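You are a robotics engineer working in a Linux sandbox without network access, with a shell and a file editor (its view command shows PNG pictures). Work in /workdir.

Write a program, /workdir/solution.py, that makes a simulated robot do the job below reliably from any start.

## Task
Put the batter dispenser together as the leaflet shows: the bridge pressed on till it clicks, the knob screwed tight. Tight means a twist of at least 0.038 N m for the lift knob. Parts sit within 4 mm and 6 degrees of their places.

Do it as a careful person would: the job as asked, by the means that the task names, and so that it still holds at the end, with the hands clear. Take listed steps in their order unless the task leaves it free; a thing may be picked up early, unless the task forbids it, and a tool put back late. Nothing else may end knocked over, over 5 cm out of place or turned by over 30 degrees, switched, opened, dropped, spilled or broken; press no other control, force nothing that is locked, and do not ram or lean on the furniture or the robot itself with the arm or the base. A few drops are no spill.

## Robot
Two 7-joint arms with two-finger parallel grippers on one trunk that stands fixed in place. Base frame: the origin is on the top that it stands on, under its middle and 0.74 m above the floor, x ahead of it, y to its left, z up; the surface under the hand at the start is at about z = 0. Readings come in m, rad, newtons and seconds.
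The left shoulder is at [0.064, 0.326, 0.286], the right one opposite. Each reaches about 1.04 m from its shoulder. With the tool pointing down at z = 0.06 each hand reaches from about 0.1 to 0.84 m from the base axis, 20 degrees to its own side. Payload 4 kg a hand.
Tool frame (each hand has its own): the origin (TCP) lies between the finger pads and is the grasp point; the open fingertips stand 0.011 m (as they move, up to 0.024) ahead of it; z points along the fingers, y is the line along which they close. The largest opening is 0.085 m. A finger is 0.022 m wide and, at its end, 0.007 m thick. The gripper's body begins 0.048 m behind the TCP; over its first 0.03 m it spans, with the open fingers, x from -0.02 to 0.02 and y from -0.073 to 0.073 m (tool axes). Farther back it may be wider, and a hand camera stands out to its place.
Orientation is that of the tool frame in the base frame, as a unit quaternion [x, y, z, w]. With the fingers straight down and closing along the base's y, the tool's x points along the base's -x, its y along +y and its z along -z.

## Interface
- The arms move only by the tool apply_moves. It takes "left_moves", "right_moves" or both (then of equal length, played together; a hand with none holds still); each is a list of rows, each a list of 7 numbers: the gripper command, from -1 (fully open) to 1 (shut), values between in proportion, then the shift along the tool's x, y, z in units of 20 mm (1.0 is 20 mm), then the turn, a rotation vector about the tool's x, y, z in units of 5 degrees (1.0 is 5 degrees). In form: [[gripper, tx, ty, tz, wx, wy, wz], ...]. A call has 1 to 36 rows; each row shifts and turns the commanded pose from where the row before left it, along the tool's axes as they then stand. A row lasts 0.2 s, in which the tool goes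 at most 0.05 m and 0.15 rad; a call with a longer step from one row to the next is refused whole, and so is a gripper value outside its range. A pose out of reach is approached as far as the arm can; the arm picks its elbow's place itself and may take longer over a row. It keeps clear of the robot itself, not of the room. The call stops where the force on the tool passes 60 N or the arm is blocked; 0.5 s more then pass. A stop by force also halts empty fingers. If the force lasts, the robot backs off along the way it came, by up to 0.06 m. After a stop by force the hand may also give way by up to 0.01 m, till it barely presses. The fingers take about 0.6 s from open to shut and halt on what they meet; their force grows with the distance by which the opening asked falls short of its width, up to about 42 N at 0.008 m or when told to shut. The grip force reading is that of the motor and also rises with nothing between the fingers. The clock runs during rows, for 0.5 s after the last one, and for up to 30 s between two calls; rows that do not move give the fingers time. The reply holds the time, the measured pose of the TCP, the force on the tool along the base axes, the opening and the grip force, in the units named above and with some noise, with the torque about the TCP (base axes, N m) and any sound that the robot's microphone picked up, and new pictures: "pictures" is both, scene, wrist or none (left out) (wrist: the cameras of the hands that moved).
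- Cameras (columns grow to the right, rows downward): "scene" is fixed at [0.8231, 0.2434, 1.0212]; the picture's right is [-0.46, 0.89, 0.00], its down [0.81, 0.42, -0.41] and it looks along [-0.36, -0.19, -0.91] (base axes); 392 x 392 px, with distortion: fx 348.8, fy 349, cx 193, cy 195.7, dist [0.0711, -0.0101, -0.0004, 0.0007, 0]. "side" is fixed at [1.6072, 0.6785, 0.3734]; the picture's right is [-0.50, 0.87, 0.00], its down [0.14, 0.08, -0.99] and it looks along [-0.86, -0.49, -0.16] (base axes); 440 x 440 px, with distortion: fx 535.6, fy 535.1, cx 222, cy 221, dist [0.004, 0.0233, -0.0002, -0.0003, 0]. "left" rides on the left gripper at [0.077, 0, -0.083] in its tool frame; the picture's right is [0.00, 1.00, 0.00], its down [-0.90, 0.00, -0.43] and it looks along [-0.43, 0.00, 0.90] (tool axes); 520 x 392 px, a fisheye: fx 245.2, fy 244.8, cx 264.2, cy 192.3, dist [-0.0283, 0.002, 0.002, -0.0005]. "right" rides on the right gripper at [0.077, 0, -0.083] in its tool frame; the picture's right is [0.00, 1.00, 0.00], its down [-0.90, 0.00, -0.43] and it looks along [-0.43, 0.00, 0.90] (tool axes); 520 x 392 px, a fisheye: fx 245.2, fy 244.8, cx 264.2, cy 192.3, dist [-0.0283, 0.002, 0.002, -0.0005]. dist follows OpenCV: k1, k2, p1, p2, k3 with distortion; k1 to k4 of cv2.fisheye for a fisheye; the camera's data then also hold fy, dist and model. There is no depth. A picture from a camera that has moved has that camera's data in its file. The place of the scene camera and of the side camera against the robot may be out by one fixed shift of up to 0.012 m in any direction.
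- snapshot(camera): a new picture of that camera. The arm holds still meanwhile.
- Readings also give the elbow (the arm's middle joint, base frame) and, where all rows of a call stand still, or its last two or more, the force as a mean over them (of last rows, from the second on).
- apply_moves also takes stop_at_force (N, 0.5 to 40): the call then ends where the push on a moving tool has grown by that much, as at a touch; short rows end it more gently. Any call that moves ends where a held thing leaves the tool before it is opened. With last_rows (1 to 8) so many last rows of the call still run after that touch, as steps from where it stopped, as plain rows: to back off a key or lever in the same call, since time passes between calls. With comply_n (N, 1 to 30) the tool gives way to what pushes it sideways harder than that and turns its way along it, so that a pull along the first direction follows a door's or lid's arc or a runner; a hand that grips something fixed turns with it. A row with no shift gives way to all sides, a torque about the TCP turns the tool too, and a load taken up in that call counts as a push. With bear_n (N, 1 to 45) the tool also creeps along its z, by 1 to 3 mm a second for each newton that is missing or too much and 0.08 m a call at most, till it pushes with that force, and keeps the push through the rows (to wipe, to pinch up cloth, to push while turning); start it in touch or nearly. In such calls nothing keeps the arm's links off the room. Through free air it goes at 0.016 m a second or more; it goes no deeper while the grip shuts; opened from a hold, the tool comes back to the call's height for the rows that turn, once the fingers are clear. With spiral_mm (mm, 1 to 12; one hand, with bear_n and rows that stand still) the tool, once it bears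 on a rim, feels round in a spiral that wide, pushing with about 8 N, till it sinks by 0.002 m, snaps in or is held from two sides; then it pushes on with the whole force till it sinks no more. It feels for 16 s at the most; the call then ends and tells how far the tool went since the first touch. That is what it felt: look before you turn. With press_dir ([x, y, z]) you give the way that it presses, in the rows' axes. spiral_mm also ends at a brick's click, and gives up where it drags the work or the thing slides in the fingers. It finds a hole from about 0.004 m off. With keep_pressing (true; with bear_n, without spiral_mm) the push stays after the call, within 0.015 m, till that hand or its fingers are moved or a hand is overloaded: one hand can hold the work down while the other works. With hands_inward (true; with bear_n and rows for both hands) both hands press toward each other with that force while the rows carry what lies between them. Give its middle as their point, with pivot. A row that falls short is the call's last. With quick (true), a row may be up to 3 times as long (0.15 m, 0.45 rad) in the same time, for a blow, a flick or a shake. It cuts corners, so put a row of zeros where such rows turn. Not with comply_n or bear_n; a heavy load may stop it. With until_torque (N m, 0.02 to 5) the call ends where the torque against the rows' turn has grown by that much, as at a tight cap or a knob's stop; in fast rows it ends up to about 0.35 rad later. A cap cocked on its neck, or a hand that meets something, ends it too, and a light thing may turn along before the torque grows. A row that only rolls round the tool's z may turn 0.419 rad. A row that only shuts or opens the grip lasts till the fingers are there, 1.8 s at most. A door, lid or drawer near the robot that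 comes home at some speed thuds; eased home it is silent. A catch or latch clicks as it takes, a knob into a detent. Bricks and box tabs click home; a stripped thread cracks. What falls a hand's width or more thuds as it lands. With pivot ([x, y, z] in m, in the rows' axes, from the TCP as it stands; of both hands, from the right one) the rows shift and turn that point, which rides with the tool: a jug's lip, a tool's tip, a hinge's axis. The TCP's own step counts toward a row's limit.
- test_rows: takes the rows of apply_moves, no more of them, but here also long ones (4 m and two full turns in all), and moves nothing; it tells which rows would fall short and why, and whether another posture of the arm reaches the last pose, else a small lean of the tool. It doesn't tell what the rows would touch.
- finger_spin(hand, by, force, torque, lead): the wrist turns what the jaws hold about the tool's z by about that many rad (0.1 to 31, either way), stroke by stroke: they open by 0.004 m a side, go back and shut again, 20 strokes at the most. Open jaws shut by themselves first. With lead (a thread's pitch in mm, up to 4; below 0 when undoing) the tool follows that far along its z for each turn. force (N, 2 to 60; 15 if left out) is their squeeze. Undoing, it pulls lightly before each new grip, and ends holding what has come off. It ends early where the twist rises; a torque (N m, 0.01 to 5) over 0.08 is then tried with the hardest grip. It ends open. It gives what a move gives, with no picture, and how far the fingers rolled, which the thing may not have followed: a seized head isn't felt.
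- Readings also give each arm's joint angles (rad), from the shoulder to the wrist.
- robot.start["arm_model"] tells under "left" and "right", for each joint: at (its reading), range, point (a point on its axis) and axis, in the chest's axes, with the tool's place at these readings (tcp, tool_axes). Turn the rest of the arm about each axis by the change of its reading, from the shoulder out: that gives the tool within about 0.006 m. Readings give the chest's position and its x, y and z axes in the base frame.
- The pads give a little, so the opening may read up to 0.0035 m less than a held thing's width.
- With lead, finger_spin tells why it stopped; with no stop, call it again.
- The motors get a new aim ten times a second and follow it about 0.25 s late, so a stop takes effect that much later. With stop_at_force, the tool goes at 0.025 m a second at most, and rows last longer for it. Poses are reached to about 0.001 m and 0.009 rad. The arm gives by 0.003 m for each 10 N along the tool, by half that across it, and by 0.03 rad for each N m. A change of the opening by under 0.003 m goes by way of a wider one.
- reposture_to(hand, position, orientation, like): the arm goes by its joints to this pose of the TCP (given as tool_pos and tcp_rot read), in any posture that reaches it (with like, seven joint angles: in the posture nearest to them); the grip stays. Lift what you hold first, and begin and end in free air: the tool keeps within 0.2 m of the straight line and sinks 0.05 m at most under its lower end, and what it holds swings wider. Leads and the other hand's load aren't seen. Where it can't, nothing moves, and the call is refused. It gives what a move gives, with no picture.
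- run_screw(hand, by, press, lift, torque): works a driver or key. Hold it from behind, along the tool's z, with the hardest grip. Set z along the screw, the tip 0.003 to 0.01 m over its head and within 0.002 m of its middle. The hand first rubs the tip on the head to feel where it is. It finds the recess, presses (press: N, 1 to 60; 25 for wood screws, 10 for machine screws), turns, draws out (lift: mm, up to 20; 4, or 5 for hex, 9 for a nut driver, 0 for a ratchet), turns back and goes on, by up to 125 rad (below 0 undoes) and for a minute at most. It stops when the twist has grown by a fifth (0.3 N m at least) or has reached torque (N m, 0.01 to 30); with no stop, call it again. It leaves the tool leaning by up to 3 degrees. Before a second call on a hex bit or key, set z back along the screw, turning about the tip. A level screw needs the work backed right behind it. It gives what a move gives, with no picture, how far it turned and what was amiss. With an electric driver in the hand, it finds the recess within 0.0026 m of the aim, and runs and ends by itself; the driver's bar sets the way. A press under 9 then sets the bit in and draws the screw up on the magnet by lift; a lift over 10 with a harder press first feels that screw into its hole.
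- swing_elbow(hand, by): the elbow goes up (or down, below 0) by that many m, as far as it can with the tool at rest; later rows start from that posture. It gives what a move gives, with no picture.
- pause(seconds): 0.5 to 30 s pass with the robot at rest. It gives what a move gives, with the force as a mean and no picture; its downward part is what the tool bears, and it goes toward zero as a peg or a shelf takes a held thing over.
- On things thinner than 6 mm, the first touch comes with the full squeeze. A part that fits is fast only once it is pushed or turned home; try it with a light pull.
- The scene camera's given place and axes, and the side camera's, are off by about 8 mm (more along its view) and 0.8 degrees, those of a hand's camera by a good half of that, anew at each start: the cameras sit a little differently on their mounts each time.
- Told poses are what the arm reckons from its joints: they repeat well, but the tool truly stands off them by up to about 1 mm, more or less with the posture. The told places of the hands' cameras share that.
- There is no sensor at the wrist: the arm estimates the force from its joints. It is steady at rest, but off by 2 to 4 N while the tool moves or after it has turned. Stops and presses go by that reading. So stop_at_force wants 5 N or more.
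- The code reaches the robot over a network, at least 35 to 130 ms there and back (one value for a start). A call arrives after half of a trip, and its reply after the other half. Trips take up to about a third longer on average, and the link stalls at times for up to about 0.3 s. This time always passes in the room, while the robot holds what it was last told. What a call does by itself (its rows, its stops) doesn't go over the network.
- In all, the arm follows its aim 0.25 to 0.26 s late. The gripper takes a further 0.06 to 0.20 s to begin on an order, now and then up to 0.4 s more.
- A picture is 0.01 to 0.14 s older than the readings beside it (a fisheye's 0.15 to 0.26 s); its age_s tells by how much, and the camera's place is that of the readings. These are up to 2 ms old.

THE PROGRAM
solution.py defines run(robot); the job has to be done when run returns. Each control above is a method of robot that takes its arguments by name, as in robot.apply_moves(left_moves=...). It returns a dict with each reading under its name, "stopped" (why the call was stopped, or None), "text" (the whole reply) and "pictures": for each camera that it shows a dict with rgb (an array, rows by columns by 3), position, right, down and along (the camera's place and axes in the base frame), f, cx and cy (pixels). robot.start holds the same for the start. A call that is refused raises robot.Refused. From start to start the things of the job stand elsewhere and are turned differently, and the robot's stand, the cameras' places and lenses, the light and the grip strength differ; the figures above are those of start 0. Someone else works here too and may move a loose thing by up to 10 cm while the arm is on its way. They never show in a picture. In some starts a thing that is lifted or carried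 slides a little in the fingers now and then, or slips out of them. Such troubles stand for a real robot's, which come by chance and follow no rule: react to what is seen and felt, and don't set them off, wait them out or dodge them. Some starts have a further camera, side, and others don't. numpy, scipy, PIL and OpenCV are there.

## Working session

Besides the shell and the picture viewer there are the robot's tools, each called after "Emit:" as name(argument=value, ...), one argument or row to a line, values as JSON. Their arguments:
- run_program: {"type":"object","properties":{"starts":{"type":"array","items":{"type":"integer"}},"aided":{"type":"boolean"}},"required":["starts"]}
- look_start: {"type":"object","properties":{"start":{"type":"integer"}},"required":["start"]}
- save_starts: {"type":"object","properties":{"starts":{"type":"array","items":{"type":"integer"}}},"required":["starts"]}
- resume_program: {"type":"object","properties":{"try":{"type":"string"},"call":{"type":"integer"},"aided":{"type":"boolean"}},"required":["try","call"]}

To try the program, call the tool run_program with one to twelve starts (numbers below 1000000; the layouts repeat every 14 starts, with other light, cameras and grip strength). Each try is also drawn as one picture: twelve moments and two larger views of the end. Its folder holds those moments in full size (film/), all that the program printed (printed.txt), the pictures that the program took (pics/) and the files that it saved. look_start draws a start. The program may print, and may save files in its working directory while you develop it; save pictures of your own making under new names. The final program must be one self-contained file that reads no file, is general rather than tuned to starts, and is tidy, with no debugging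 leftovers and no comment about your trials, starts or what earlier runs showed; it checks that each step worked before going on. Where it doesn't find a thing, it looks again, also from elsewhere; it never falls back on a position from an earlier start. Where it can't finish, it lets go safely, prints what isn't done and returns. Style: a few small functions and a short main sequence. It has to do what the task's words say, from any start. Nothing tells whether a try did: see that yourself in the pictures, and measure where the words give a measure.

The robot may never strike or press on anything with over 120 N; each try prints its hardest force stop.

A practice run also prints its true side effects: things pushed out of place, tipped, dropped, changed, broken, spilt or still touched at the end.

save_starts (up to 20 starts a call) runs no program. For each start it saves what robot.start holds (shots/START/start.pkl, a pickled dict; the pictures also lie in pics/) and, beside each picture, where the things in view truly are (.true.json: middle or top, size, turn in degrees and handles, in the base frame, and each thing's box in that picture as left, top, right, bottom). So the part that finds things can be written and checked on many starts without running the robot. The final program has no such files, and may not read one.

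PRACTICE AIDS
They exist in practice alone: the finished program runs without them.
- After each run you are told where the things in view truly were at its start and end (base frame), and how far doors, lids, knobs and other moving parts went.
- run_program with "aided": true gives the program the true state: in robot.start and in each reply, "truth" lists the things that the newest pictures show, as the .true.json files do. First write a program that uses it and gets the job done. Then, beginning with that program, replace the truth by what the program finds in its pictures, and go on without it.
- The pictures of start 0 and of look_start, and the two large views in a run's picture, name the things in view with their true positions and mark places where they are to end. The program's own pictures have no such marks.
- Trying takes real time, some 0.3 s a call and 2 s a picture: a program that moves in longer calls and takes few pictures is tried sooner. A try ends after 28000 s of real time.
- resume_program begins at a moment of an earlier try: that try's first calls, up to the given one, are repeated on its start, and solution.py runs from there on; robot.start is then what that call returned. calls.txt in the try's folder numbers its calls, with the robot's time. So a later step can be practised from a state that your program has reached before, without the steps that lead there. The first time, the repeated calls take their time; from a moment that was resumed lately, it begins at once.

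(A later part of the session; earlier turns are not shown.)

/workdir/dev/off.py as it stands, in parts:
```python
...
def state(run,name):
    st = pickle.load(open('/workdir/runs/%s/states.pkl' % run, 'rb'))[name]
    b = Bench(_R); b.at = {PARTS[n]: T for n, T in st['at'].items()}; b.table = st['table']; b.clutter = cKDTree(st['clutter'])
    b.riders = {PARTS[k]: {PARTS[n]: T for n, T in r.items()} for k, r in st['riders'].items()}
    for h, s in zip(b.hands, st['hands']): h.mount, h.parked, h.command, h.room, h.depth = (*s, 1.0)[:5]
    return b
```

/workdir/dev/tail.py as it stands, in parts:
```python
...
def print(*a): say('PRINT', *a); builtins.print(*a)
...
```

```bash
cd /workdir; sed -n 1,370p dev/p3.py
```

```text
# ------------------------------------------------------------------- bench

class Bench:
    """The two hands, and what is known about the things on the table."""

    def __init__(self, robot):
        self.clicks = []              # the sounds of the bridge snapping on and popping off
        self.hands = left, right = [Hand(robot, name, self.clicks) for name in ("left", "right")]
        left.other, right.other = right, left
        self.at = {}
        self.riders = {STAND: {}, BLOCK: {part: pose(place) for part, place in ON_BLOCK.items()}}
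        self.missing = {}             # things to be looked for, and about where they were last
        self.setbacks = 0
        self.table = self.clutter = None

    def clicked(self):
        return self.clicks[-1:] == ["snap"]

    def holder(self):
        return next((hand for hand in self.hands if hand.load), None)

    def carrier(self, part):
        return next((base for base, riders in self.riders.items() if part in riders), part)

    def forget(self, part):
        for places in (self.at, self.missing, *self.riders.values()):
            places.pop(part, None)

    def where(self, part):
        base = self.carrier(part)
        return self.at[base] @ self.riders.get(base, {}).get(part, pose())

    def layers(self, thing):
        return [(thing, pose()), *self.riders.get(thing, {}).items()]

    def seats(self, thing, T):
        """The thing's pose when mounted, turned as at T; none if T is far from there."""
        seat = lifted(self.at[STAND], thing.seat)
        return [thing.nearest(seat, T)] if thing in ORDER and norm((T - seat)[:2, 3]) < 0.15 else []

    def points(self, *without):
        """Points on the trunk and on the things that have been found."""
        return np.concatenate([TRUNK, *(carry(T @ place, part.edges()[:, 0]) for thing, T in self.at.items()
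                                        for part, place in self.layers(thing) if part not in without)])

    def discount(self, views, sought):
        """Marks the edges of the other things in the views, so that they count less for the one that is sought."""
        for view in views:
            for thing in self.at.keys() - {sought, POT}:
                for pixel in trace(view, self.layers(thing), self.at[thing], np.eye(12)[0], view.free)[0]:
                    cv2.circle(view.known, np.int32(pixel.round()).tolist(), 2, 1, -1)

    def search(self, thing, views, rests=(pose(),), middle=(0.45, 0, 0), half=0.6):
        """The best match of a thing within a square of the table, and the share of its edges that were found."""
        starts = [start for rest in rests for start in outlines(thing, rest, views, self.table, middle, half, 5)]
        starts += [(score, T @ alias) for score, T in starts for alias in thing.aliases]
        fits = [(score, *fit(views, self.layers(thing), T, leeway(thing, T, 0.008))) for score, T in starts]
        return max(fits, key=lambda f: 0.5 * f[0] + f[2])[1:]

    def search_near(self, part, views, guesses, scatter):
        """The best match of a part that may lie askew on other things, near one of some poses."""
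        shakes = RANDOM.normal(size=(10, 6)) * [scatter, scatter, 0.004, 0.1, 0.1, 0.15] * (np.arange(10) > 0)[:, None]
        starts = [pose(shake[:3]) @ T @ pose(rotation=shake[3:]) for T in guesses for shake in shakes]
        return best_fit(fit(views, self.layers(part), T, [0.008, 0.008, 0.004, 0.08, 0.08, 0.15 * has_heading(part, T)])
                        for T in starts)

    def search_askew(self, part, views):
        """The best match of a part that has fallen onto its seat and leans or lies there."""
        seat, pivot = lifted(self.at[STAND], part.seat), pose(Z * part.pivot)
        starts = [lifted(seat @ pivot, 0.03 * np.sin(angle)) @ spin(yaw) @ pitch(angle) for angle in part.leans for yaw in ROUND[::2]]
        T, _ = best_fit(fit(views, [(part, inv(pivot))], T, [0.006, 0.006, 0.008, 0.15, 0.15, 0.15]) for T in starts)
        return self.search_near(part, views, [T @ inv(pivot)], 0.003)

    def doubt(self, part, T):
        """How much less a match counts because something else may look like the part there."""
        like_pot = part is HOPPER and lean(T) < 0.7 and T[2, 3] < 0.03
        return 0.15 * like_pot + 0.3 * (self.clutter.query(T[:3, 3])[0] < 0.03)

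    def search_fallen(self, part, views, last, seats):
        """The best match of a part that has been dropped or moved: on the table, or on the things under its last place."""
        self.discount(views, part)
        note("last", part, last, 0)
        far = self.search(part, views, part.rests, last[:3, 3], 0.25)
        note("far", part, *far)
        below = [pose([*last[:2, 3], 0.012], Z * yaw) @ rest for rest in part.rests[:2]
                 for yaw in heading(last) + (ROUND[::4] if lean(rest) else np.zeros(1))]
        near = best_fit([self.search_near(part, views, [far[0], *seats], 0.008), self.search_near(part, views, below, 0.02)])
        near = self.search_near(part, views, [near[0]], 0.004)
        if seats and part.leans:
            near = clearly_better(near, self.search_askew(part, views))
        note("near", part, *near)
        T, share = clearly_better(*((T, share - self.doubt(part, T)) for T, share in (far, near)), 0.03)
        if part is CUP and abs(T[2, 2]) > 0.8 and looks_hollow(views, T) != (T[2, 2] > 0):
            T = T @ CUP.rests[-1]
        return T, share

    def locate(self, thing, views):
        """Updates a thing's pose from close views, also if it has been moved; gives how far it went."""
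        before = self.at[thing]
        self.discount(views, thing)
        T, share = fit(views, self.layers(thing), before, leeway(thing, before, 0.003))
        if share < 0.85:
            rest = min(thing.rests, key=lambda rest: abs(lean(rest) - lean(before)))
            T, share = clearly_better((T, share), self.search(thing, views, [rest], before[:3, 3], 0.14))
        note("locate", thing, T, share)
        if share < 0.55:
            self.missing[thing] = before
            raise Trouble(f"the {thing.name} is not where it was")
        self.at[thing] = T
        return norm((T - before)[:3, 3]) + 0.1 * norm((T - before)[:3, 2])

    def survey(self):
        """Pictures of the whole table, with both arms parked afterwards."""
        views = []
        for hand in self.hands:
            hand.rise(0.32)
            for yaw, tilt in ((2.1, 0), (0, 0), (0, 0.7), (-1.6, 0.3)):
                hand.swing(tool([0.38 + 0.1 * tilt, (0.22 + 0.12 * tilt) * hand.side, 0.5], yaw * hand.side, tilt))
                views.append(hand.look())
            hand.park()
        self.table = bare_colour(views)
        return views

    def calibrate(self, hand):
        """Finds how the hand's camera truly sits, from views of the stand with the wrist turned four ways."""
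        for _ in range(3):
            middle = carry(self.at[STAND], np.array([0, 0.015, 0.30]))
            azimuth, views = np.arctan2(*(middle - hand.shoulder)[1::-1]), []
            for angle in (-2.4, -0.8, 0.8, 2.4):
                hand.swing(hand.within_reach(tool(middle, azimuth + angle * hand.side)))
                views.append(hand.look())
            hand.mount[:] = 0
            T, share = fit(views, self.layers(STAND), self.at[STAND], [0.004, 0.004, 0, 0, 0, 0.08, 0.004, 0.004] + [0.008] * 4)
            note("calibrate", STAND, T, share)
            if share > 0.8:
                self.at[STAND] = T
                hand.park()
                return views
            hand.mount[:] = 0
            self.at[STAND] = self.search(STAND, views[-2:])[0]
        raise Trouble("the stand was not seen well enough")

    def take_stock(self, views, things):
        """Finds the things in the views, and notes as clutter whatever else hides the table."""
        for thing in things:
            self.at[thing], share = self.search(thing, views)
            note("stock", thing, self.at[thing], share)
            if share < 0.65:
                self.missing[thing] = self.at[thing]
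        grid = ground([0.45, 0], 0.8, 0.01)
        covered, weights = cover(views, grid, self.table)
        bare = ((covered < 0.5) & (weights > 0)).any(0)
        beyond = grid[0, bare[abs(grid[:, 0, 0] - 0.15) < 0.2].mean(0) < 0.3, 1]
        for hand in self.hands:
            hand.room = max(hand.room, min(abs(beyond[beyond * hand.side > 0.33]), default=0.8) - 0.095)
            hand.depth = max(grid[bare.mean(1) > 0.15, 0, 0], default=0.6) - 0.085
        cells = grid[~bare]
        cells = cells[cKDTree(self.points()[:, :2]).query(cells[:, :2])[0] > 0.035]
        self.clutter = cKDTree(np.concatenate([cells + Z * z for z in np.arange(0.02, 0.27, 0.04)]))

    def efforts(self, hand, part, paths):
        """For each path of tool poses: how hard it is on the arm, and how close the hand comes to things."""
        body, costs = gripper(part.width + 0.02), []
        known = cKDTree(self.points(part, *self.riders[STAND].keys() & {ROD}))
        margin = np.minimum(2 * body[:, 3] - 0.015, 0.03)
        for path in paths:
            cost = HOPELESS * ((carry(path[0], body[:, :3])[:, 2] < body[:, 3]).any() or path[0][2, 2] > 0.1)
            cost = cost or (hand.strain(path[0]) + hand.strain(path[-1]) + 20 * (1 + path[0][2, 2])
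                            + 0.3 * abs(hand.posture(path[0]) - hand.read("joint angles"))[6])
            for T in path if cost < HOPELESS else ():
                for tree, weight in ((known, 3), (self.clutter, 0.5)):
                    gaps = tree.query(carry(T, body[:, :3]), distance_upper_bound=0.1)[0] - body[:, 3]
                    cost += weight * (np.clip(1 - gaps / margin, 0, 2) ** 3).sum()
            costs.append(cost)
        return np.array(costs) + RANDOM.uniform(0, 4 * self.setbacks, len(costs))

    def low_way(self, hand, T, top):
        """The corners of the lowest way to a pose that is clear for the hand and its load, if there is one."""
        things = cKDTree(np.r_[self.points(), self.clutter.data])
        body = np.r_[gripper(hand.load.width), np.pad(carry(inv(hand.hold), hand.load.edges()[:, 0]), ((0, 0), (0, 1)))]
        aside = unit(np.cross(Z, (T - hand.pose)[:3, 3]))
        for height, detour in product(np.arange(T[2, 3], top, 0.04), (0, 0.1, -0.1, 0.2, -0.2)):
            start, end = (hand.within_reach(lifted(U, max(0, height - U[2, 3]))) for U in (hand.pose, T))
            corner = pose(detour * aside) @ between(start, end, 2)[1]
            poses = between(start, corner, 15) + between(corner, end, 15)
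            gaps = [(things.query(carry(U, body[:, :3]))[0] - body[:, 3]).min() for U in poses]
            if min(gaps) > min(0.03, gaps[0], gaps[-1]) - 0.003 and max(map(hand.strain, poses)) < 30:
                if abs(np.diff([hand.read("joint angles"), *map(hand.posture, poses)], axis=0)).max() < 1:
                    return start, corner, end, T

    def bring(self, hand, T):
        """Takes a hand to a pose: with a load by a low way where there is one, else over everything."""
        top = 0.31 + abs(hand.hold[2, 3]) if hand.load else 0.32
        way = hand.load and self.low_way(hand, T, top)
        note("low way", hand.load, hand, way[1]) if way else None
        if not way or any(hand.move(U, stop_at_force=12) for U in way):
            hand.travel(T, top)

    def easiest(self, hand, part, poses, hold, rise, back=0.0):
        """Among these poses of the part, the one that suits the hand best, with its cost."""
        costs = self.efforts(hand, part, [[T @ hold, *(backed(lifted(T @ hold, rise * f), back * f) for f in (0.3, 0.6, 1)),
                                           lifted(T @ hold, rise)] for T in poses])
        return costs.min(), poses[costs.argmin()]

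    def seat(self, hand, part, hold):
        return self.easiest(hand, part, part.alike(lifted(self.at[STAND], part.seat)), hold, max(0.06, 0.2 - part.seat))

    def rod_hold(self, hand):
        """The best path to a level grip on the rod between bridge and knob, with its cost."""
        x, y = self.where(ROD)[:2, 3]
        poses = [pads([x, y, 0.207], yaw, np.pi / 2) for yaw in ROUND]
        paths = [[lifted(backed(T, 0.10), 0.06), backed(T, 0.06), T] for T in poses]
        other_arm = cKDTree(hand.other.limbs(hand.other.posture(tool([x, y, 0.25], 0))))
        gaps = np.array([other_arm.query(np.concatenate([hand.limbs(hand.posture(T)) for T in path]))[0].min() for path in paths])
        costs = self.efforts(hand, ROD, paths) + 4000 * np.maximum(0.16 - gaps, 0)
        return costs.min(), paths[costs.argmin()]

    def spots(self, part, rest):
        """Poses of the part, so resting, on a clear place that both hands reach."""
        cells = ground([0.35, 0], 0.25, 0.01).reshape(-1, 3)
        room = cKDTree(np.r_[self.points(part), self.clutter.data][:, :2]).query(cells[:, :2])[0]
        spot = pose(cells[np.argmax(np.minimum(room, 0.12) - 0.1 * norm(cells - [0.32, 0, 0], axis=1))])
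        return [spot @ spin(yaw) @ rest @ spin(angle) for yaw in ROUND for angle in part.spins[::12]]

    def plan(self, part, spots=None):
        """The best way to take the part to its seat, or to one of some spots: cost, hand, hold and the part's pose."""
        choices, place = [], self.where(part)
        for hand in self.hands:
            for hold in part.holds(place):
                cost, T = self.easiest(hand, part, part.alike(place), hold, part.pull, 0.08)
                if cost < HOPELESS:
                    cost += (self.easiest(hand, part, spots, hold, 0.08) if spots else self.seat(hand, part, hold))[0]
                choices.append((cost + hand.parked, hand, hold, T))
        note("plan", part, choices)
        return min(choices, key=lambda choice: choice[0])


def best_fit(fits):
    return max(fits, key=lambda found: found[1])


def clearly_better(first, second, margin=0.05):
    """Of two fits, the second only if it explains the pictures clearly better."""
    return second if second[1] > first[1] + margin else first


def looks_hollow(views, T):
    """Whether the top of a standing cup shows a bright floor and a dark wall, rather than a plain underside."""
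    top = ground(T[:3, 3], 0.015, 0.002) + Z * (carry(T, Z * 0.015)[2] + 0.015)
    shades = [np.percentile(sample(view.image, view.project(top)).sum(-1), (10, 90)) for view in views]
    note("hollow %s" % np.round([bright / dark for dark, bright in shades], 2), CUP, T, 0)
    return all(bright > 1.25 * dark for dark, bright in shades)


def leeway(thing, T, shift):
    """How far off the pose of a thing on the table may be."""
    return [shift, shift, 0.004 * (thing is HOPPER), 0, 0, 20 * shift * has_heading(thing, T)]


# ----------------------------------------------------------------- looking

FLANKS = ((-0.03, -0.06, 0.01), (-0.03, 0.06, 0.01))
CORNERS = ((-0.14, -0.10, 0.01), (-0.14, 0.10, 0.01), (0.03, 0.12, 0.01), (0.03, -0.12, 0.01))
STEPS_DOWN = ((0, 0, 0.03), (0, 0, 0))


def look_round(bench, hand, T, offsets):
    """Pictures from places ahead of, beside and above a tool pose, as far as the known room allows."""
    ahead, views = unit(T[:3, 0] * [1, 1, 0]), []
    sides = sorted(hand.side * np.array([hand.room - 0.03, 0.03 - hand.other.room]))
    low, high = np.minimum([0.1, sides[0], 0], T[:3, 3]), np.maximum([hand.depth - 0.05, sides[1], 1], T[:3, 3])
    for offset in offsets:
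        U = hand.within_reach(pose(np.clip(T[:3, 3] + offset @ np.array([ahead, np.cross(Z, ahead), Z]), low, high), turn(T)))
        if views:
            hand.move(U)
        else:
            bench.bring(hand, U)
        views.append(hand.look())
    return views


def overhead_views(bench, T, offsets=FLANKS):
    """Pictures from above a place, by an empty hand that reaches it."""
    def effort(hand):
        distance = norm(T[:2, 3] - hand.shoulder[:2])
        return distance + 10 * max(0, 0.31 - distance) + 0.25 * hand.parked

    hand = min(bench.hands, key=effort)
    hand.other.park()
    hand.rise(0.32)
    hand.grip(0.085)
    azimuth = np.arctan2(*(T[:3, 3] - hand.shoulder)[1::-1])
    return look_round(bench, hand, tool([*T[:2, 3], 0.31], azimuth + 0.3 * RANDOM.normal() * bool(bench.setbacks)), offsets)


def in_hand(hand, views):
    """Corrects the hold by what the views show, and masks the held part out of them; gives how far it had slid."""
    middle, part = pose(0.012 * Z), hand.load
    layers = [(part, inv(hand.hold @ middle))]

    def better(found, starts, spread, margin):
        return clearly_better(found, best_fit(fit(views, layers, T, spread, True) for T in starts), margin)

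    roll, sag = 0.08 if len(part.spins) < 3 else 0.005, 0.06 if part is HOOP else 0.008
    depths = np.arange(0, max(0.001, part.edges()[:, 0, 2].max() - carry(hand.hold, 0.024 * Z)[2] - 0.002), 0.005)
    sunk = [inv(hand.hold) @ lifted(hand.hold, -depth) @ middle for depth in depths]
    found = fit(views, layers, middle, [0.001, 0.001, 0.0003, 0.005, 0.008, 0.005], True)
    found = better(found, sunk, [0.001, 0.001, 0.003, 0.005, sag, roll], 0.05)
    swung = [T @ pitch(angle) for T in sunk[::2] for angle in (-0.25, -0.12, 0, 0.12, 0.25) if found[1] < 0.65]
    found = better(found, [found[0], *swung], [0.004, 0.001, 0.003, 0.005, 0.08, roll], 0.12)
    if part is HOPPER and found[1] < 0.65:
        tipped = [T @ pose(rotation=X * angle) for T in swung for angle in (-0.5, -0.25, 0.25, 0.5)]
        found = better(found, tipped, [0.004, 0.003, 0.005, 0.12, 0.08, 0.08], 0.12)
    T, share = found
    hand.hold = inv(T @ layers[0][1])
    note("in hand", hand.load, views[-1].tool @ inv(hand.hold), share, T)
    if share < 0.4:
        raise Trouble(f"the {part.name} hangs askew")
    for view in views:
        view.hide(part, view.tool @ inv(hand.hold))
    return norm((T - middle)[:3, 3]) + 0.1 * norm(turn(T))


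def refine(bench, views, part, spread, shape=None):
    """Refits a part that is on the stand; gives the share of its edges that were found."""
    T, share = fit(views, [(shape or part, pose())], bench.where(part), spread)
    note("refine", part, T, share)
    if share > 0.5:
        bench.riders[STAND][part] = inv(bench.at[STAND]) @ T
    return share


def on_seat(bench, thing, T):
    off = inv(lifted(bench.at[STAND], thing.seat)) @ T
    return thing in ORDER and norm(off[:3, 3]) < 0.006 and lean(off) < 0.08


def seek(bench, thing, last):
    """Looks closely round a place for a thing, and again from over the match if that lies far out."""
    for _ in range(2):
        views = overhead_views(bench, last, CORNERS)
        T, share = bench.search_fallen(thing, views, last, bench.seats(thing, last))
        if share < 0.5 or norm((T - last)[:2, 3]) < 0.12:
            break
        last = T
    return T, share


def find(bench, thing, placed=False):
    """Looks where a thing has got to: on its seat, round where it was last, and then all over the table."""
    last = bench.missing.setdefault(thing, bench.at.get(thing))
    T, share = last, 0
    if placed:
        T, share = fit(overhead_views(bench, last), bench.layers(thing), bench.seats(thing, last)[0],
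                       [0.001, 0.001, 0.002, 0.012, 0.012, 0.02 * has_heading(thing, pose())])
        note("seat", thing, T, share)
    if share < 0.62:
        T, share = clearly_better((T, share), seek(bench, thing, last))
    if share < 0.6:
        T, share = clearly_better((T, share), seek(bench, thing, bench.search(thing, bench.survey(), thing.rests)[0]))
    if share < 0.55 - 0.01 * bench.setbacks:
        raise Trouble(f"the {thing.name} was not found")
    bench.forget(thing)
    if on_seat(bench, thing, T) and (thing is not BRIDGE or bench.clicked()):
        bench.riders[STAND][thing] = inv(bench.at[STAND]) @ T
    else:
        bench.at[thing] = T
```

```bash
cd /workdir; sed -n 371,740p dev/p3.py
```

```text
# ---------------------------------------------------------------- handling

def approach(bench, part, spots):
    """Brings an open hand round the part, looking at it on the way; gives the hand."""
    thing = bench.carrier(part)
    for _ in range(4):
        cost, hand, hold, T = bench.plan(part, spots)
        if cost > HOPELESS:
            bench.missing[thing] = bench.at[thing]
            break
        hand.other.park()
        hand.grip(0.085)
        hand.travel(backed(T @ hold, 0.10))
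        for back in (0.10, 0.05):
            hand.move(backed(T @ hold, back), stop_at_force=10)
            if bench.locate(thing, [hand.look()]) > 0.025:
                break
            T = part.nearest(bench.where(part), T)
        else:
            hand.grip(part.width + 0.025)
            if not hand.move(T @ hold, 0.005, stop_at_force=7) or norm((hand.pose - T @ hold)[:3, 3]) < 0.002:
                hand.settle(T @ hold)
                hand.hold = hold
                return hand
            bench.setbacks += 1
        hand.move(backed(hand.pose, 0.05))
    raise Trouble(f"the hand did not get to the {part.name}")


def fetch(bench, part, spots=None):
    """Picks the part up and lifts it clear; gives the hand that holds it."""
    hand = approach(bench, part, spots)
    width = hand.grip(0)
    note("gripped", part, hand)
    if part is HOPPER:
        bench.at.setdefault(POT, pose(bench.at[HOPPER][:3, 3] * [1, 1, 0]))
    bench.forget(part)
    if abs(width - part.width) > 0.0035:
        raise Trouble(f"the fingers missed the {part.name}")
    hand.load = part
    hand.move(lifted(hand.pose, part.pull), 0.01)
    hand.move(hand.within_reach(backed(hand.pose, 0.04)))
    return hand


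def centred(goal, T, height=0.0):
    """The goal, moved level onto the point at this height on the axis of T."""
    return pose((carry(T, Z * height) - goal[:3, 3]) * [1, 1, 0]) @ goal


def lower(hand, target):
    """Goes down to just under the target or till it touches; gives the height that is left."""
    if hand.pose[2, 3] < target[2, 3] + 0.05 or not hand.move(lifted(target, 0.045), 0.005, stop_at_force=7):
        hand.move(lifted(target, -0.003), 0.0015, stop_at_force=13 if hand.load is HOOP else 7)
    return hand.pose[2, 3] - target[2, 3]


def set_down(hand, goal, slack):
    """Lowers the held part to within slack of the goal, trying a little to each side wherever it is stopped."""
    across, step = hand.pose[:3, 1], 0.0035 if hand.load is ROD else 0.0015
    nudges = [pose(step * (x * np.cross(Z, across) + y * across))
              for x, y in ((0, 0), (1, 0), (-1, 0), (0, 1), (0, -1), (2, 0), (-2, 0), (3, 0), (-3, 0))]
    tries, least = [goal], np.inf
    while tries:
        goal = tries.pop(0)
        hand.move(lifted(goal @ hand.hold, hand.pose[2, 3] - (goal @ hand.hold)[2, 3]))
        left = lower(hand, goal @ hand.hold)
        note("down" if left < slack else "stuck", hand.load, hand, goal @ hand.hold)
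        if left < slack:
            return goal
        if left < least - 0.004:
            tries, least = [nudge @ goal for nudge in nudges], left
        hand.move(lifted(hand.pose, 0.005))
    raise Trouble(f"the {hand.load.name} does not go in")


def press(hand, force):
    """Presses the held part down, feeling round a little for the way in."""
    hand.play([pose()] * 8, bear_n=force, spiral_mm=2.5, press_dir=(-hand.pose[2, :3]).tolist())
    note("pressed", hand.load, hand)


def let_go(hand):
    hand.load = None
    hand.grip(float(hand.read("grip_width")) + 0.02)
    hand.move(lifted(hand.pose, 0.06), 0.01)


def put_down(bench, hand, spots):
    """Sets the held part on the table in whichever of these poses is easiest."""
    part = hand.load
    spot = bench.easiest(hand, part, spots, hand.hold, 0.08)[1]
    bench.bring(hand, lifted(spot @ hand.hold, 0.05))
    lower(hand, spot @ hand.hold)
    note("put", part, hand, spot @ hand.hold)
    let_go(hand)
    bench.at[part] = spot


def arrange(bench, part):
    """Sets the part down afresh, a step more upright each time, till a hand can take it to its seat."""
    for _ in range(3):
        tipped = lean(bench.where(part))
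        if (tipped < 0.7 or part in (HOPPER, ROD)) and bench.plan(part)[0] < AWKWARD:
            return
        spots = bench.spots(part, [rest for rest in part.rests if rest is part.rests[0] or lean(rest) < tipped - 0.7][-1])
        put_down(bench, fetch(bench, part, spots), spots)
        if tipped > 0.7:
            find(bench, part)


# ---------------------------------------------------------------- mounting

def aim(bench, hand):
    """Carries the held part to above its place; gives its pose when mounted, and views of that place."""
    part = hand.load
    clear = 0.045 if part is CUP else 0.255 if ROD in bench.riders[STAND] else 0.2
    for attempt in range(3):
        goal = bench.seat(hand, part, hand.hold)[1]
        hover, before = lifted(goal, clear - part.seat) @ hand.hold, bench.at[STAND]
        if hover[2, 2] > -0.5:  # the camera of a level hand cannot see the stand below it
            bench.bring(hand, hand.within_reach(hover))
            in_hand(hand, [hand.look()])
            return goal, []
        views = look_round(bench, hand, hover, STEPS_DOWN if part is CUP else FLANKS)
        slid = in_hand(hand, views) > 0.012 and not attempt
        if bench.locate(STAND, views) < 0.02 and not slid:
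            return bench.at[STAND] @ inv(before) @ goal, views
    raise Trouble("the stand does not stay in place")


def over_tip(bench, hand, goal, views):
    """Brings the held part just over the rod's tip; gives its pose when it stands on the tip."""
    if refine(bench, views, ROD, [0.0003, 0.0003, 0.0005, 0.012, 0.012], TIP) < 0.5:
        raise Trouble("the rod's tip was not seen")
    start = lifted(centred(goal, bench.where(ROD), 0.176), 0.233 - goal[2, 3])
    hand.move(lifted(start, 0.012) @ hand.hold)
    hand.settle(lifted(start, 0.008) @ hand.hold)
    return start


def snap_on(bench, hand):
    for force in (12, 16, 20):
        if not bench.clicked():
            press(hand, force)
    if not bench.clicked():
        raise Trouble("the bridge did not click")


def insert(bench, hand):
    """Puts the held part in its place, lets go and looks whether it sits there."""
    part = hand.load
    goal, views = aim(bench, hand)
    if part in (HOPPER, ROD, BRIDGE):
        base = HOOP if part is HOPPER else HOPPER
        refine(bench, views, base, [0.001, 0.001, 0.001, 0.005, 0.005, 0.01 * (base is HOOP)])
        goal = centred(goal, bench.where(base), {HOPPER: 0, ROD: 0.02, BRIDGE: 0.12}[part])
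    if part is KNOB:
        if lower(hand, centred(goal, over_tip(bench, hand, goal, views)) @ hand.hold) > 0.0013:
            press(hand, 9)
        note("on tip", KNOB, hand, goal @ hand.hold)
    elif part is SPRING:
        threaded = set_down(hand, lifted(over_tip(bench, hand, goal, views), -0.025), 0.004)
        lower(hand, lifted(centred(goal, threaded), 0.013) @ hand.hold)
    elif part is BRIDGE:
        set_down(hand, lifted(over_tip(bench, hand, goal, views), -0.025), 0.004)
        set_down(hand, goal, 0.012)
        snap_on(bench, hand)
    else:
        set_down(hand, goal, 0.0025 if part is CUP else 0.006)
    let_go(hand)
    bench.missing[part] = goal
    find(bench, part, placed=True)


def mount(bench, part):
    """Takes a part to its place, from wherever it is now."""
    if part not in bench.riders[STAND] and not bench.holder():
        arrange(bench, part)
        fetch(bench, part)
    if bench.holder():
        insert(bench, bench.holder())
    if part not in bench.riders[STAND]:
        raise Trouble(f"the {part.name} does not sit in its place")


# ---------------------------------------------------------------- screwing

def steady_rod(bench, helper):
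    """Takes the rod in a level grip above the bridge, so that it cannot turn."""
    helper.other.park()
    helper.rise(0.32)
    helper.grip(0.05)
    far, near, T = bench.rod_hold(helper)[1]
    helper.swing(far)
    helper.move(near, stop_at_force=10)
    refine(bench, [helper.look()], BRIDGE, [0.001, 0.001, 0.0005, 0, 0, 0.04])
    T = centred(T @ pose(0.012 * Z), bench.where(BRIDGE), 0.027) @ pose(-0.012 * Z)
    helper.grip(0.03)
    helper.move(T, 0.005, stop_at_force=8)
    helper.settle(T)
    width = helper.grip(0)
    note("gripped", ROD, helper)
    if abs(width - ROD.width) > 0.003:
        raise Trouble("the second hand missed the rod")


def reach_knob(bench, hand, T):
    """Brings the open hand from above to this pose round the knob, centred on it."""
    hand.grip(0.06)
    hand.travel(lifted(T, 0.04), 0.42)
    if refine(bench, [hand.look()], KNOB, [0.002, 0.002, 0.0005]) < 0.5:
        raise Trouble("the knob was not seen on the rod")
    T = centred(T, bench.where(KNOB), KNOB.waist)
    if hand.move(T, 0.005, stop_at_force=8):
        raise Trouble("the hand did not get round the knob")
    hand.settle(T)


def spin_until(hand, torque, angle):
    """Winds the open hand back, and screws on by at most this angle; tells whether the twist rose to the torque."""
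    hand.play([spin((-angle / 2 - hand.side * hand.read("joint angles")[6]) / 24)] * 24)
    hand.call("finger_spin", hand=hand.name, by=angle, force=15, torque=torque, lead=1.0)
    note("spun", KNOB, hand)
    return "twist" in hand.reply["text"]


def tighten(hand):
    """Runs the knob down and makes it tight, with the rod pressed into its seat so that it does not turn along."""
    helper = hand.other
    if any(spin_until(hand, 0.03, 3.0) for _ in range(24)):
        for force in (5, 8, 10):
            helper.play([pose()] * 8, bear_n=force, press_dir=(-helper.pose[2, :3]).tolist(), keep_pressing=True)
            if spin_until(hand, 0.06, 0.5):
                return
    raise Failure("the knob did not get tight")


def screw(bench):
    """Screws the knob, which sits on the rod's tip, tight while the other hand holds the rod."""
    if not bench.clicked():
        square_up(bench)
    upright = pose(bench.where(KNOB)[:3, 3])
    hold, choices = KNOB.holds(upright)[0], []
    for hand in bench.hands:
        cost, T = bench.easiest(hand, KNOB, KNOB.alike(upright), hold, 0.08)
        choices.append((cost + bench.rod_hold(hand.other)[0], hand, T @ hold))
    note("plan", KNOB, choices)
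    _, hand, T = min(choices, key=lambda choice: choice[0])
    try:
        steady_rod(bench, hand.other)
        reach_knob(bench, hand, T)
        tighten(hand)
    finally:
        leave_rod(hand.other)
        hand.other.park()


def leave_rod(helper):
    """Withdraws the other hand upward, and then the level one from under the knob."""
    if not helper.other.parked:
        let_go(helper.other)
        helper.other.rise(0.42)
        helper.other.park()
    if helper.pose[2, 3] < 0.3:
        helper.grip(0.03)
        helper.move(backed(helper.pose, 0.06))
        helper.move(lifted(backed(helper.pose, 0.04), 0.06))


def square_up(bench):
    """Turns the bridge square with the stand and presses it home again, if the work on the knob has disturbed it."""
    for _ in range(4):
        views = overhead_views(bench, bench.at[STAND])
        refine(bench, views, BRIDGE, [0.001, 0.001, 0.0005, 0, 0, 0.05])
        bench.locate(STAND, views)
        refine(bench, views, BRIDGE, [0.001, 0.001, 0.0005, 0, 0, 0.05])
        skew = (heading(bench.riders[STAND][BRIDGE]) + np.pi / 2) % np.pi - np.pi / 2
        say("skew", np.degrees(skew), TRUE.get("bridge"), TRUE.get("stand"))
        if abs(skew) < np.radians(2.5) and bench.clicked():
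            return
        hold = pads([-0.038, 0, 0.0105 + overhang(0.3)], 0, 0.3)
        _, T, hand = min(((*bench.easiest(hand, BRIDGE, BRIDGE.alike(bench.where(BRIDGE)), hold, 0.1), hand)
                          for hand in bench.hands), key=lambda choice: choice[0] + choice[2].parked)
        hand.other.park()
        hand.grip(0.035)
        hand.travel(lifted(T @ hold, 0.02))
        hand.move(T @ hold, 0.005, stop_at_force=6)
        hand.grip(0.016)
        hand.move(hand.pose @ inv(hold) @ spin(-skew) @ hold, 0.001, stop_at_force=10)
        if not bench.clicked():
            lower(hand, hand.pose)
        let_go(hand)
    raise Failure("the bridge does not sit square and home")


# ----------------------------------------------------------- the whole job

def draw_clear(bench):
    """Opens the hands that carry nothing, and lifts both clear."""
    for hand in bench.hands:
        if not hand.parked and not hand.load:
            let_go(hand)
        hand.rise(0.32)


def recover(bench):
    """Makes ready for another try: notes a part that has left the fingers as missing, or at times takes a new grip."""
    bench.setbacks += 1
    bench.missing.pop(STAND, None)
    hand = min(bench.hands, key=lambda hand: hand.parked)
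    for part in ORDER:
        if part not in (hand.load, *bench.at, *bench.missing) and bench.carrier(part) is part:
            bench.missing[part] = hand.pose @ inv(hand.hold)
    draw_clear(bench)
    if hand.load and bench.setbacks % (4 if hand.load is ROD else 2) == 0:
        put_down(bench, hand, bench.spots(hand.load, pose()))


def persevere(bench, step, *arguments):
    """Does a step, and starts it over where it fails."""
    bench.setbacks = 0
    for attempt in range(10):
        try:
            if attempt:
                recover(bench)
            for thing in list(bench.missing):
                find(bench, thing)
            return step(bench, *arguments)
        except Trouble as trouble:
            print(f"Trying again: {trouble}.")
    raise Failure("too many tries failed")


def give_up(bench, reason):
    """Tells what is not done, and sets down what is held."""
    left = [part.name for part in ORDER if part not in bench.riders[STAND]]
    print(f"Not done: {reason}. Not mounted: {', '.join(left) or 'nothing'}.")
    draw_clear(bench)
    hand = bench.holder()
    if hand:
        put_down(bench, hand, bench.spots(hand.load, pose()))


def run(robot):
    bench = Bench(robot)
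    try:
        views = bench.survey()
        bench.at[STAND] = bench.search(STAND, views)[0]
        for hand in bench.hands:
            views += bench.calibrate(hand)
        bench.take_stock(views, (BLOCK, CUP, HOOP, HOPPER, BRIDGE))
        for part in ORDER:
            persevere(bench, mount, part)
        persevere(bench, screw)
        persevere(bench, square_up)
    except (Trouble, Failure, robot.Refused) as reason:
        with suppress(Trouble, robot.Refused):
            give_up(bench, reason)
    for hand in bench.hands:
        with suppress(Trouble, robot.Refused):
            hand.park()
```

```bash
cd /workdir; grep -l leant runs/*/dev.txt; cat dev/t13.py; cat dev/off.py; cd dev; python t13.py 035_start81 145 156; grep -n leant ../runs/035_start81/dev.txt
```

```text
runs/015_start2/dev.txt
runs/022_start2/dev.txt
runs/025_start23/dev.txt
runs/027_start28/dev.txt
runs/027_start31/dev.txt
runs/027_start34/dev.txt
runs/035_start81/dev.txt
from off import *
from off import _R
run=sys.argv[1]; tr=pickle.load(open(f'/workdir/runs/{run}/trace.pkl','rb'))
for n,k,kw,r in tr:
    if k in('snapshot','pause'): continue
    side=kw.get('hand') or ('left' if 'left_moves' in kw else 'right'); h=Hand(_R,side); h.reply=r
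    if len(sys.argv)>2 and not int(sys.argv[2])<=n<=int(sys.argv[3]): continue
    if len(sys.argv)==2 and abs(h.read('elbow')[1])<.355: continue
    print(n,k[:9],side[0],h.read('tool_pos').round(2),'q',h.read('joint angles').round(2),'elbow',h.read('elbow').round(3),*(('\n      to',np.round(kw['position'],2),'like',np.round(kw['like'],2),'z',Rotation.from_quat(kw['orientation']).as_matrix()[:,2].round(2)) if 'like' in kw else ()))
"""offline helpers"""
import sys,pickle,glob,time,os
import numpy as np
src=''.join(open('/workdir/dev/'+f).read() for f in ('p1.py','p2.py','p3.py') if os.path.exists('/workdir/dev/'+f))
open('/tmp/sol_mod.py','w').write(src); sys.path.insert(0,'/tmp'); sys.dont_write_bytecode=True
from sol_mod import *
np.set_printoptions(precision=4,suppress=True,linewidth=170)
class _R: start={}
def load(run):
    log=pickle.load(open(glob.glob(f'/workdir/runs/{run}/log.pkl')[0],'rb'))
    hands={n:Hand(_R,n,[]) for n in('left','right')}; V=[]
    for l in log:
        h=hands[l[1]]; h.reply=l[3]; v=View(h,l[2]); v.tag=l[0]; v.reply=l[3]; v.truth=l[4]; v.extra=l[5:] ; V.append(v)
    return hands,V
def tp(v,n):
    t=v.truth[n]
    return pose([*t['centre'][:2],t['foot_top_z'][0]],Z*np.radians(t['yaw']))@pose(Y*dict(stand=-.015,hoop=-.0175).get(n,0))
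def err(T,U,part=None):
    a=np.degrees(heading(T)-heading(U)); m=360/(len(part.spins) if part else 1)
    return '(%.1f %.1f %.1f %s)'%(*(1000*(T-U)[:3,3]),'%.1fd'%((a+m/2)%m-m/2) if m>100 else '')
def overlay(v,layers,T,scale=3,pad=25,mask=None,size=None):
    px,n,_=trace(v,layers,T,np.r_[1e-3,np.zeros(11)],v.clear if mask is None else mask)
    im=(255*(v.lens['rgb']/255)**.75).astype(np.uint8)
    if not len(px): px=np.array([[260,200.]])
    lo=np.maximum(px.min(0)-pad,0).astype(int); hi=(px.max(0)+pad).astype(int)
    if size:
        c=(lo+hi)//2; r=max(hi-lo)//2; lo=c-r; hi=c+r; scale=size/(2*r)
    M=np.array([[scale,0,(.5-lo[0])*scale-.5],[0,scale,(.5-lo[1])*scale-.5]])
    im=cv2.warpAffine(im,M,(size,size) if size else tuple(int(k) for k in (hi-lo)*scale),flags=cv2.INTER_CUBIC)
    for u in px@M[:,:2].T+M[:,2]: cv2.circle(im,(int(u[0]*16),int(u[1]*16)),18,(0,255,0),-1,cv2.LINE_AA,4)
    return im
def show(ims,c=4,f='/tmp/m1.png'):
    h=max(i.shape[0] for i in ims); w=max(i.shape[1] for i in ims)
    ims=[np.pad(i,((0,h-i.shape[0]),(0,w-i.shape[1]),(0,0))) for i in ims]
    while len(ims)%c: ims.append(ims[0]*0)
    cv2.imwrite(f,np.vstack([np.hstack(ims[i:i+c]) for i in range(0,len(ims),c)])[...,::-1])
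I4=np.eye(4)
import sol_mod
sol_mod.note=lambda *a:None
PARTS = {p.name: p for p in (POT, STAND, BLOCK, CUP, HOOP, HOPPER, ROD, SPRING, BRIDGE, KNOB)}
def state(run,name):
    st = pickle.load(open('/workdir/runs/%s/states.pkl' % run, 'rb'))[name]
    b = Bench(_R); b.at = {PARTS[n]: T for n, T in st['at'].items()}; b.table = st['table']; b.clutter = cKDTree(st['clutter'])
    b.riders = {PARTS[k]: {PARTS[n]: T for n, T in r.items()} for k, r in st['riders'].items()}
    for h, s in zip(b.hands, st['hands']): h.mount, h.parked, h.command, h.room, h.depth = (*s, 1.0)[:5]
    return b
43:   #152 389s apply_moves low way hopper the right upper arm leant on something, up to 67 N | stopped in row 3 (right hand): the arm was blocked (upper arm on something outside); the commanded pose is now the measured one
48:   #153 390s apply_moves low way hopper the right upper arm leant on something, up to 61 N
49:   #154 395s apply_moves low way hopper the right upper arm leant on something, up to 33 NTraceback (most recent call last):
  File "/workdir/dev/t13.py", line 6, in <module>
    side=kw.get('hand') or ('left' if 'left_moves' in kw else 'right'); h=Hand(_R,side); h.reply=r
                                                                          ~~~~^^^^^^^^^
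TypeError: Hand.__init__() missing 1 required positional argument: 'clicks'
```

```bash
cd /workdir/dev; sed -i 's/h=Hand(_R,side)/h=Hand(_R,side,[])/' t13.py; python t13.py 035_start81 138 160; sed -n 30,60p ../runs/035_start81/dev.txt; python - <<'E'
from off import *
b=state('035_start81','hopper')
for h in b.hands: print(h.name,h.room,h.depth)
E
```

```text
140 apply_mov r [ 0.85 -0.13  0.17] q [ 0.47  0.98  0.13  1.01  0.66  0.62 -1.13] elbow [ 0.376 -0.177  0.518]
143 apply_mov r [ 0.85 -0.13  0.17] q [ 0.47  0.98  0.13  1.01  0.66  0.62 -1.13] elbow [ 0.376 -0.177  0.518]
144 apply_mov r [ 0.89 -0.14  0.13] q [ 0.42  1.1   0.1   0.87  0.64  0.62 -1.09] elbow [ 0.405 -0.184  0.476]
145 apply_mov r [ 0.89 -0.14  0.14] q [ 0.42  1.1   0.1   0.87  0.64  0.62 -1.09] elbow [ 0.405 -0.184  0.477]
146 apply_mov r [ 0.89 -0.14  0.14] q [ 0.42  1.09  0.11  0.89  0.65  0.6  -1.1 ] elbow [ 0.404 -0.183  0.479]
147 apply_mov r [ 0.89 -0.14  0.14] q [ 0.42  1.09  0.11  0.89  0.65  0.6  -1.1 ] elbow [ 0.404 -0.182  0.479]
148 apply_mov r [ 0.89 -0.14  0.24] q [ 0.38  1.   -0.    0.74  0.62  0.82 -0.92] elbow [ 0.39  -0.205  0.515]
149 apply_mov r [ 0.86 -0.13  0.27] q [ 0.41  0.9   0.01  0.84  0.62  0.83 -0.96] elbow [ 0.365 -0.204  0.546]
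150 apply_mov r [ 0.86 -0.13  0.34] q [ 0.4   0.88 -0.03  0.68  0.58  0.98 -0.84] elbow [ 0.362 -0.21   0.553]
151 apply_mov r [ 0.73 -0.06  0.34] q [ 0.01  0.57 -0.55  1.37  0.42  0.5  -0.16] elbow [ 0.284 -0.334  0.642]
152 apply_mov r [ 0.68 -0.03  0.34] q [-0.18  0.6  -0.84  1.43  0.34  0.53  0.17] elbow [ 0.289 -0.379  0.636]
153 apply_mov r [ 0.68 -0.03  0.33] q [-0.18  0.61 -0.83  1.43  0.34  0.53  0.17] elbow [ 0.29  -0.38   0.635]
154 apply_mov r [ 0.58 -0.03  0.34] q [ 0.22  0.27 -0.4   1.77  0.48  0.37 -0.45] elbow [ 0.169 -0.312  0.692]
155 apply_mov r [ 0.49 -0.03  0.34] q [ 0.96  0.13  0.11  1.93  0.85  0.59 -1.26] elbow [ 0.095 -0.289  0.703]
156 apply_mov r [ 0.49 -0.03  0.34] q [ 0.96  0.12  0.11  1.93  0.84  0.59 -1.26] elbow [ 0.095 -0.29   0.703]
159 apply_mov r [0.46 0.08 0.34] q [ 1.13  0.32  0.04  1.69  0.87  0.8  -1.42] elbow [ 0.121 -0.214  0.686]
in hand hoop #118 v25 0.86 err(-0.0 -1.4 -1.1 -0.8d) tilt 1.4/0 d [-0.2 -0.9 -0. ] [ 0.  -1.5  0. ]
locate stand #118 v25 0.94 err(0.1 -0.7 0.0 -0.4d) tilt 0.0/0
down hoop #121 331s l [0.5072 0.1613 0.1754] F [-0.6  1.3  7.1] M 0.040 w 0.0281 33.6 true [0.504, 0.101, 0.157] [0.14, 0.175] -3.0 0 off [ 0.  -1.   0.4]
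seat hoop #132 v27 0.93 err(0.3 -1.2 -0.2 -0.2d) tilt 0.6/1
== hopper from call 132

plan hopper right cost 13.3 tilt 45

plan hopper right cost 13.3 tilt 45
locate hopper #139 v28 0.86 err(3.6 1.2 -0.2) tilt 0.0/0
locate hopper #142 v29 0.98 err(3.1 1.0 -0.1) tilt 0.0/0
gripped hopper #147 372s r [ 0.8879 -0.14    0.1358] F [-1.9 -0.1  0.2] M 0.000 w 0.0055 32.5 true [0.906, -0.096, 0.07] [0.009, 0.131] -154.0 1
low way hopper #149 376s r [ 0.8607 -0.1327  0.2736] F [ 1.9  0.8 -1.5] M -0.160 w 0.0055 32.7 true [0.879, -0.089, 0.208] [0.146, 0.269] -154.0 1 off [132.6 -71.8 -63.1]
   #152 389s apply_moves low way hopper the right upper arm leant on something, up to 67 N | stopped in row 3 (right hand): the arm was blocked (upper arm on something outside); the commanded pose is now the measured one
PRINT Trying again: the right arm met something.
   truth {'name': 'batter hopper', 'centre': [0.65, 0.009, 0.274], 'size': [0.114, 0.114, 0.12], 'yaw': -95.0, 'tilt': 1, 'foot_top_z': [0.213, 0.335]}
   truth {'name': 'batter hopper', 'centre': [0.65, 0.009, 0.274], 'size': [0.114, 0.114, 0.12], 'yaw': -95.0, 'tilt': 1, 'foot_top_z': [0.213, 0.335]}
low way hopper #152 389s r [ 0.6784 -0.0291  0.3392] F [-0.1  3.1  0.9] M -0.260 w 0.0055 33.1 true [0.65, 0.009, 0.274] [0.213, 0.335] -95.0 1 off [95.4  2.1  1.2]
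   #153 390s apply_moves low way hopper the right upper arm leant on something, up to 61 N
   #154 395s apply_moves low way hopper the right upper arm leant on something, up to 33 N
in hand hopper #161 v31 0.94 err(2.9 0.4 0.9) tilt 0.6/1 d [1.1 2.8 0.1] [ 0.3 -0.   0.5]
locate stand #161 v31 1.00 err(2.7 0.4 0.0 -0.4d) tilt 0.0/0
refine hoop #161 v31 1.00 err(3.0 -0.0 -0.1 -0.2d) tilt 0.7/1
down hopper #164 418s r [0.5071 0.0353 0.1786] F [0.8 2.2 2.8] M 0.220 w 0.0055 32.4 true [0.504, 0.083, 0.113] [0.052, 0.175] -128.0 1 off [ 0.7 -0.2 -0.4]
seat hopper #175 v33 0.93 err(2.5 -0.5 0.3) tilt 0.8/1
== rod from call 175

plan rod left cost 1.2 tilt 0

plan rod left cost 1.2 tilt 0
locate block #183 v34 0.87 err(-0.4 -0.6 0.0 -0.0d) tilt 0.0/0
left 0.345 1.1350000000000013
right 0.35499999999999976 1.1350000000000013
```

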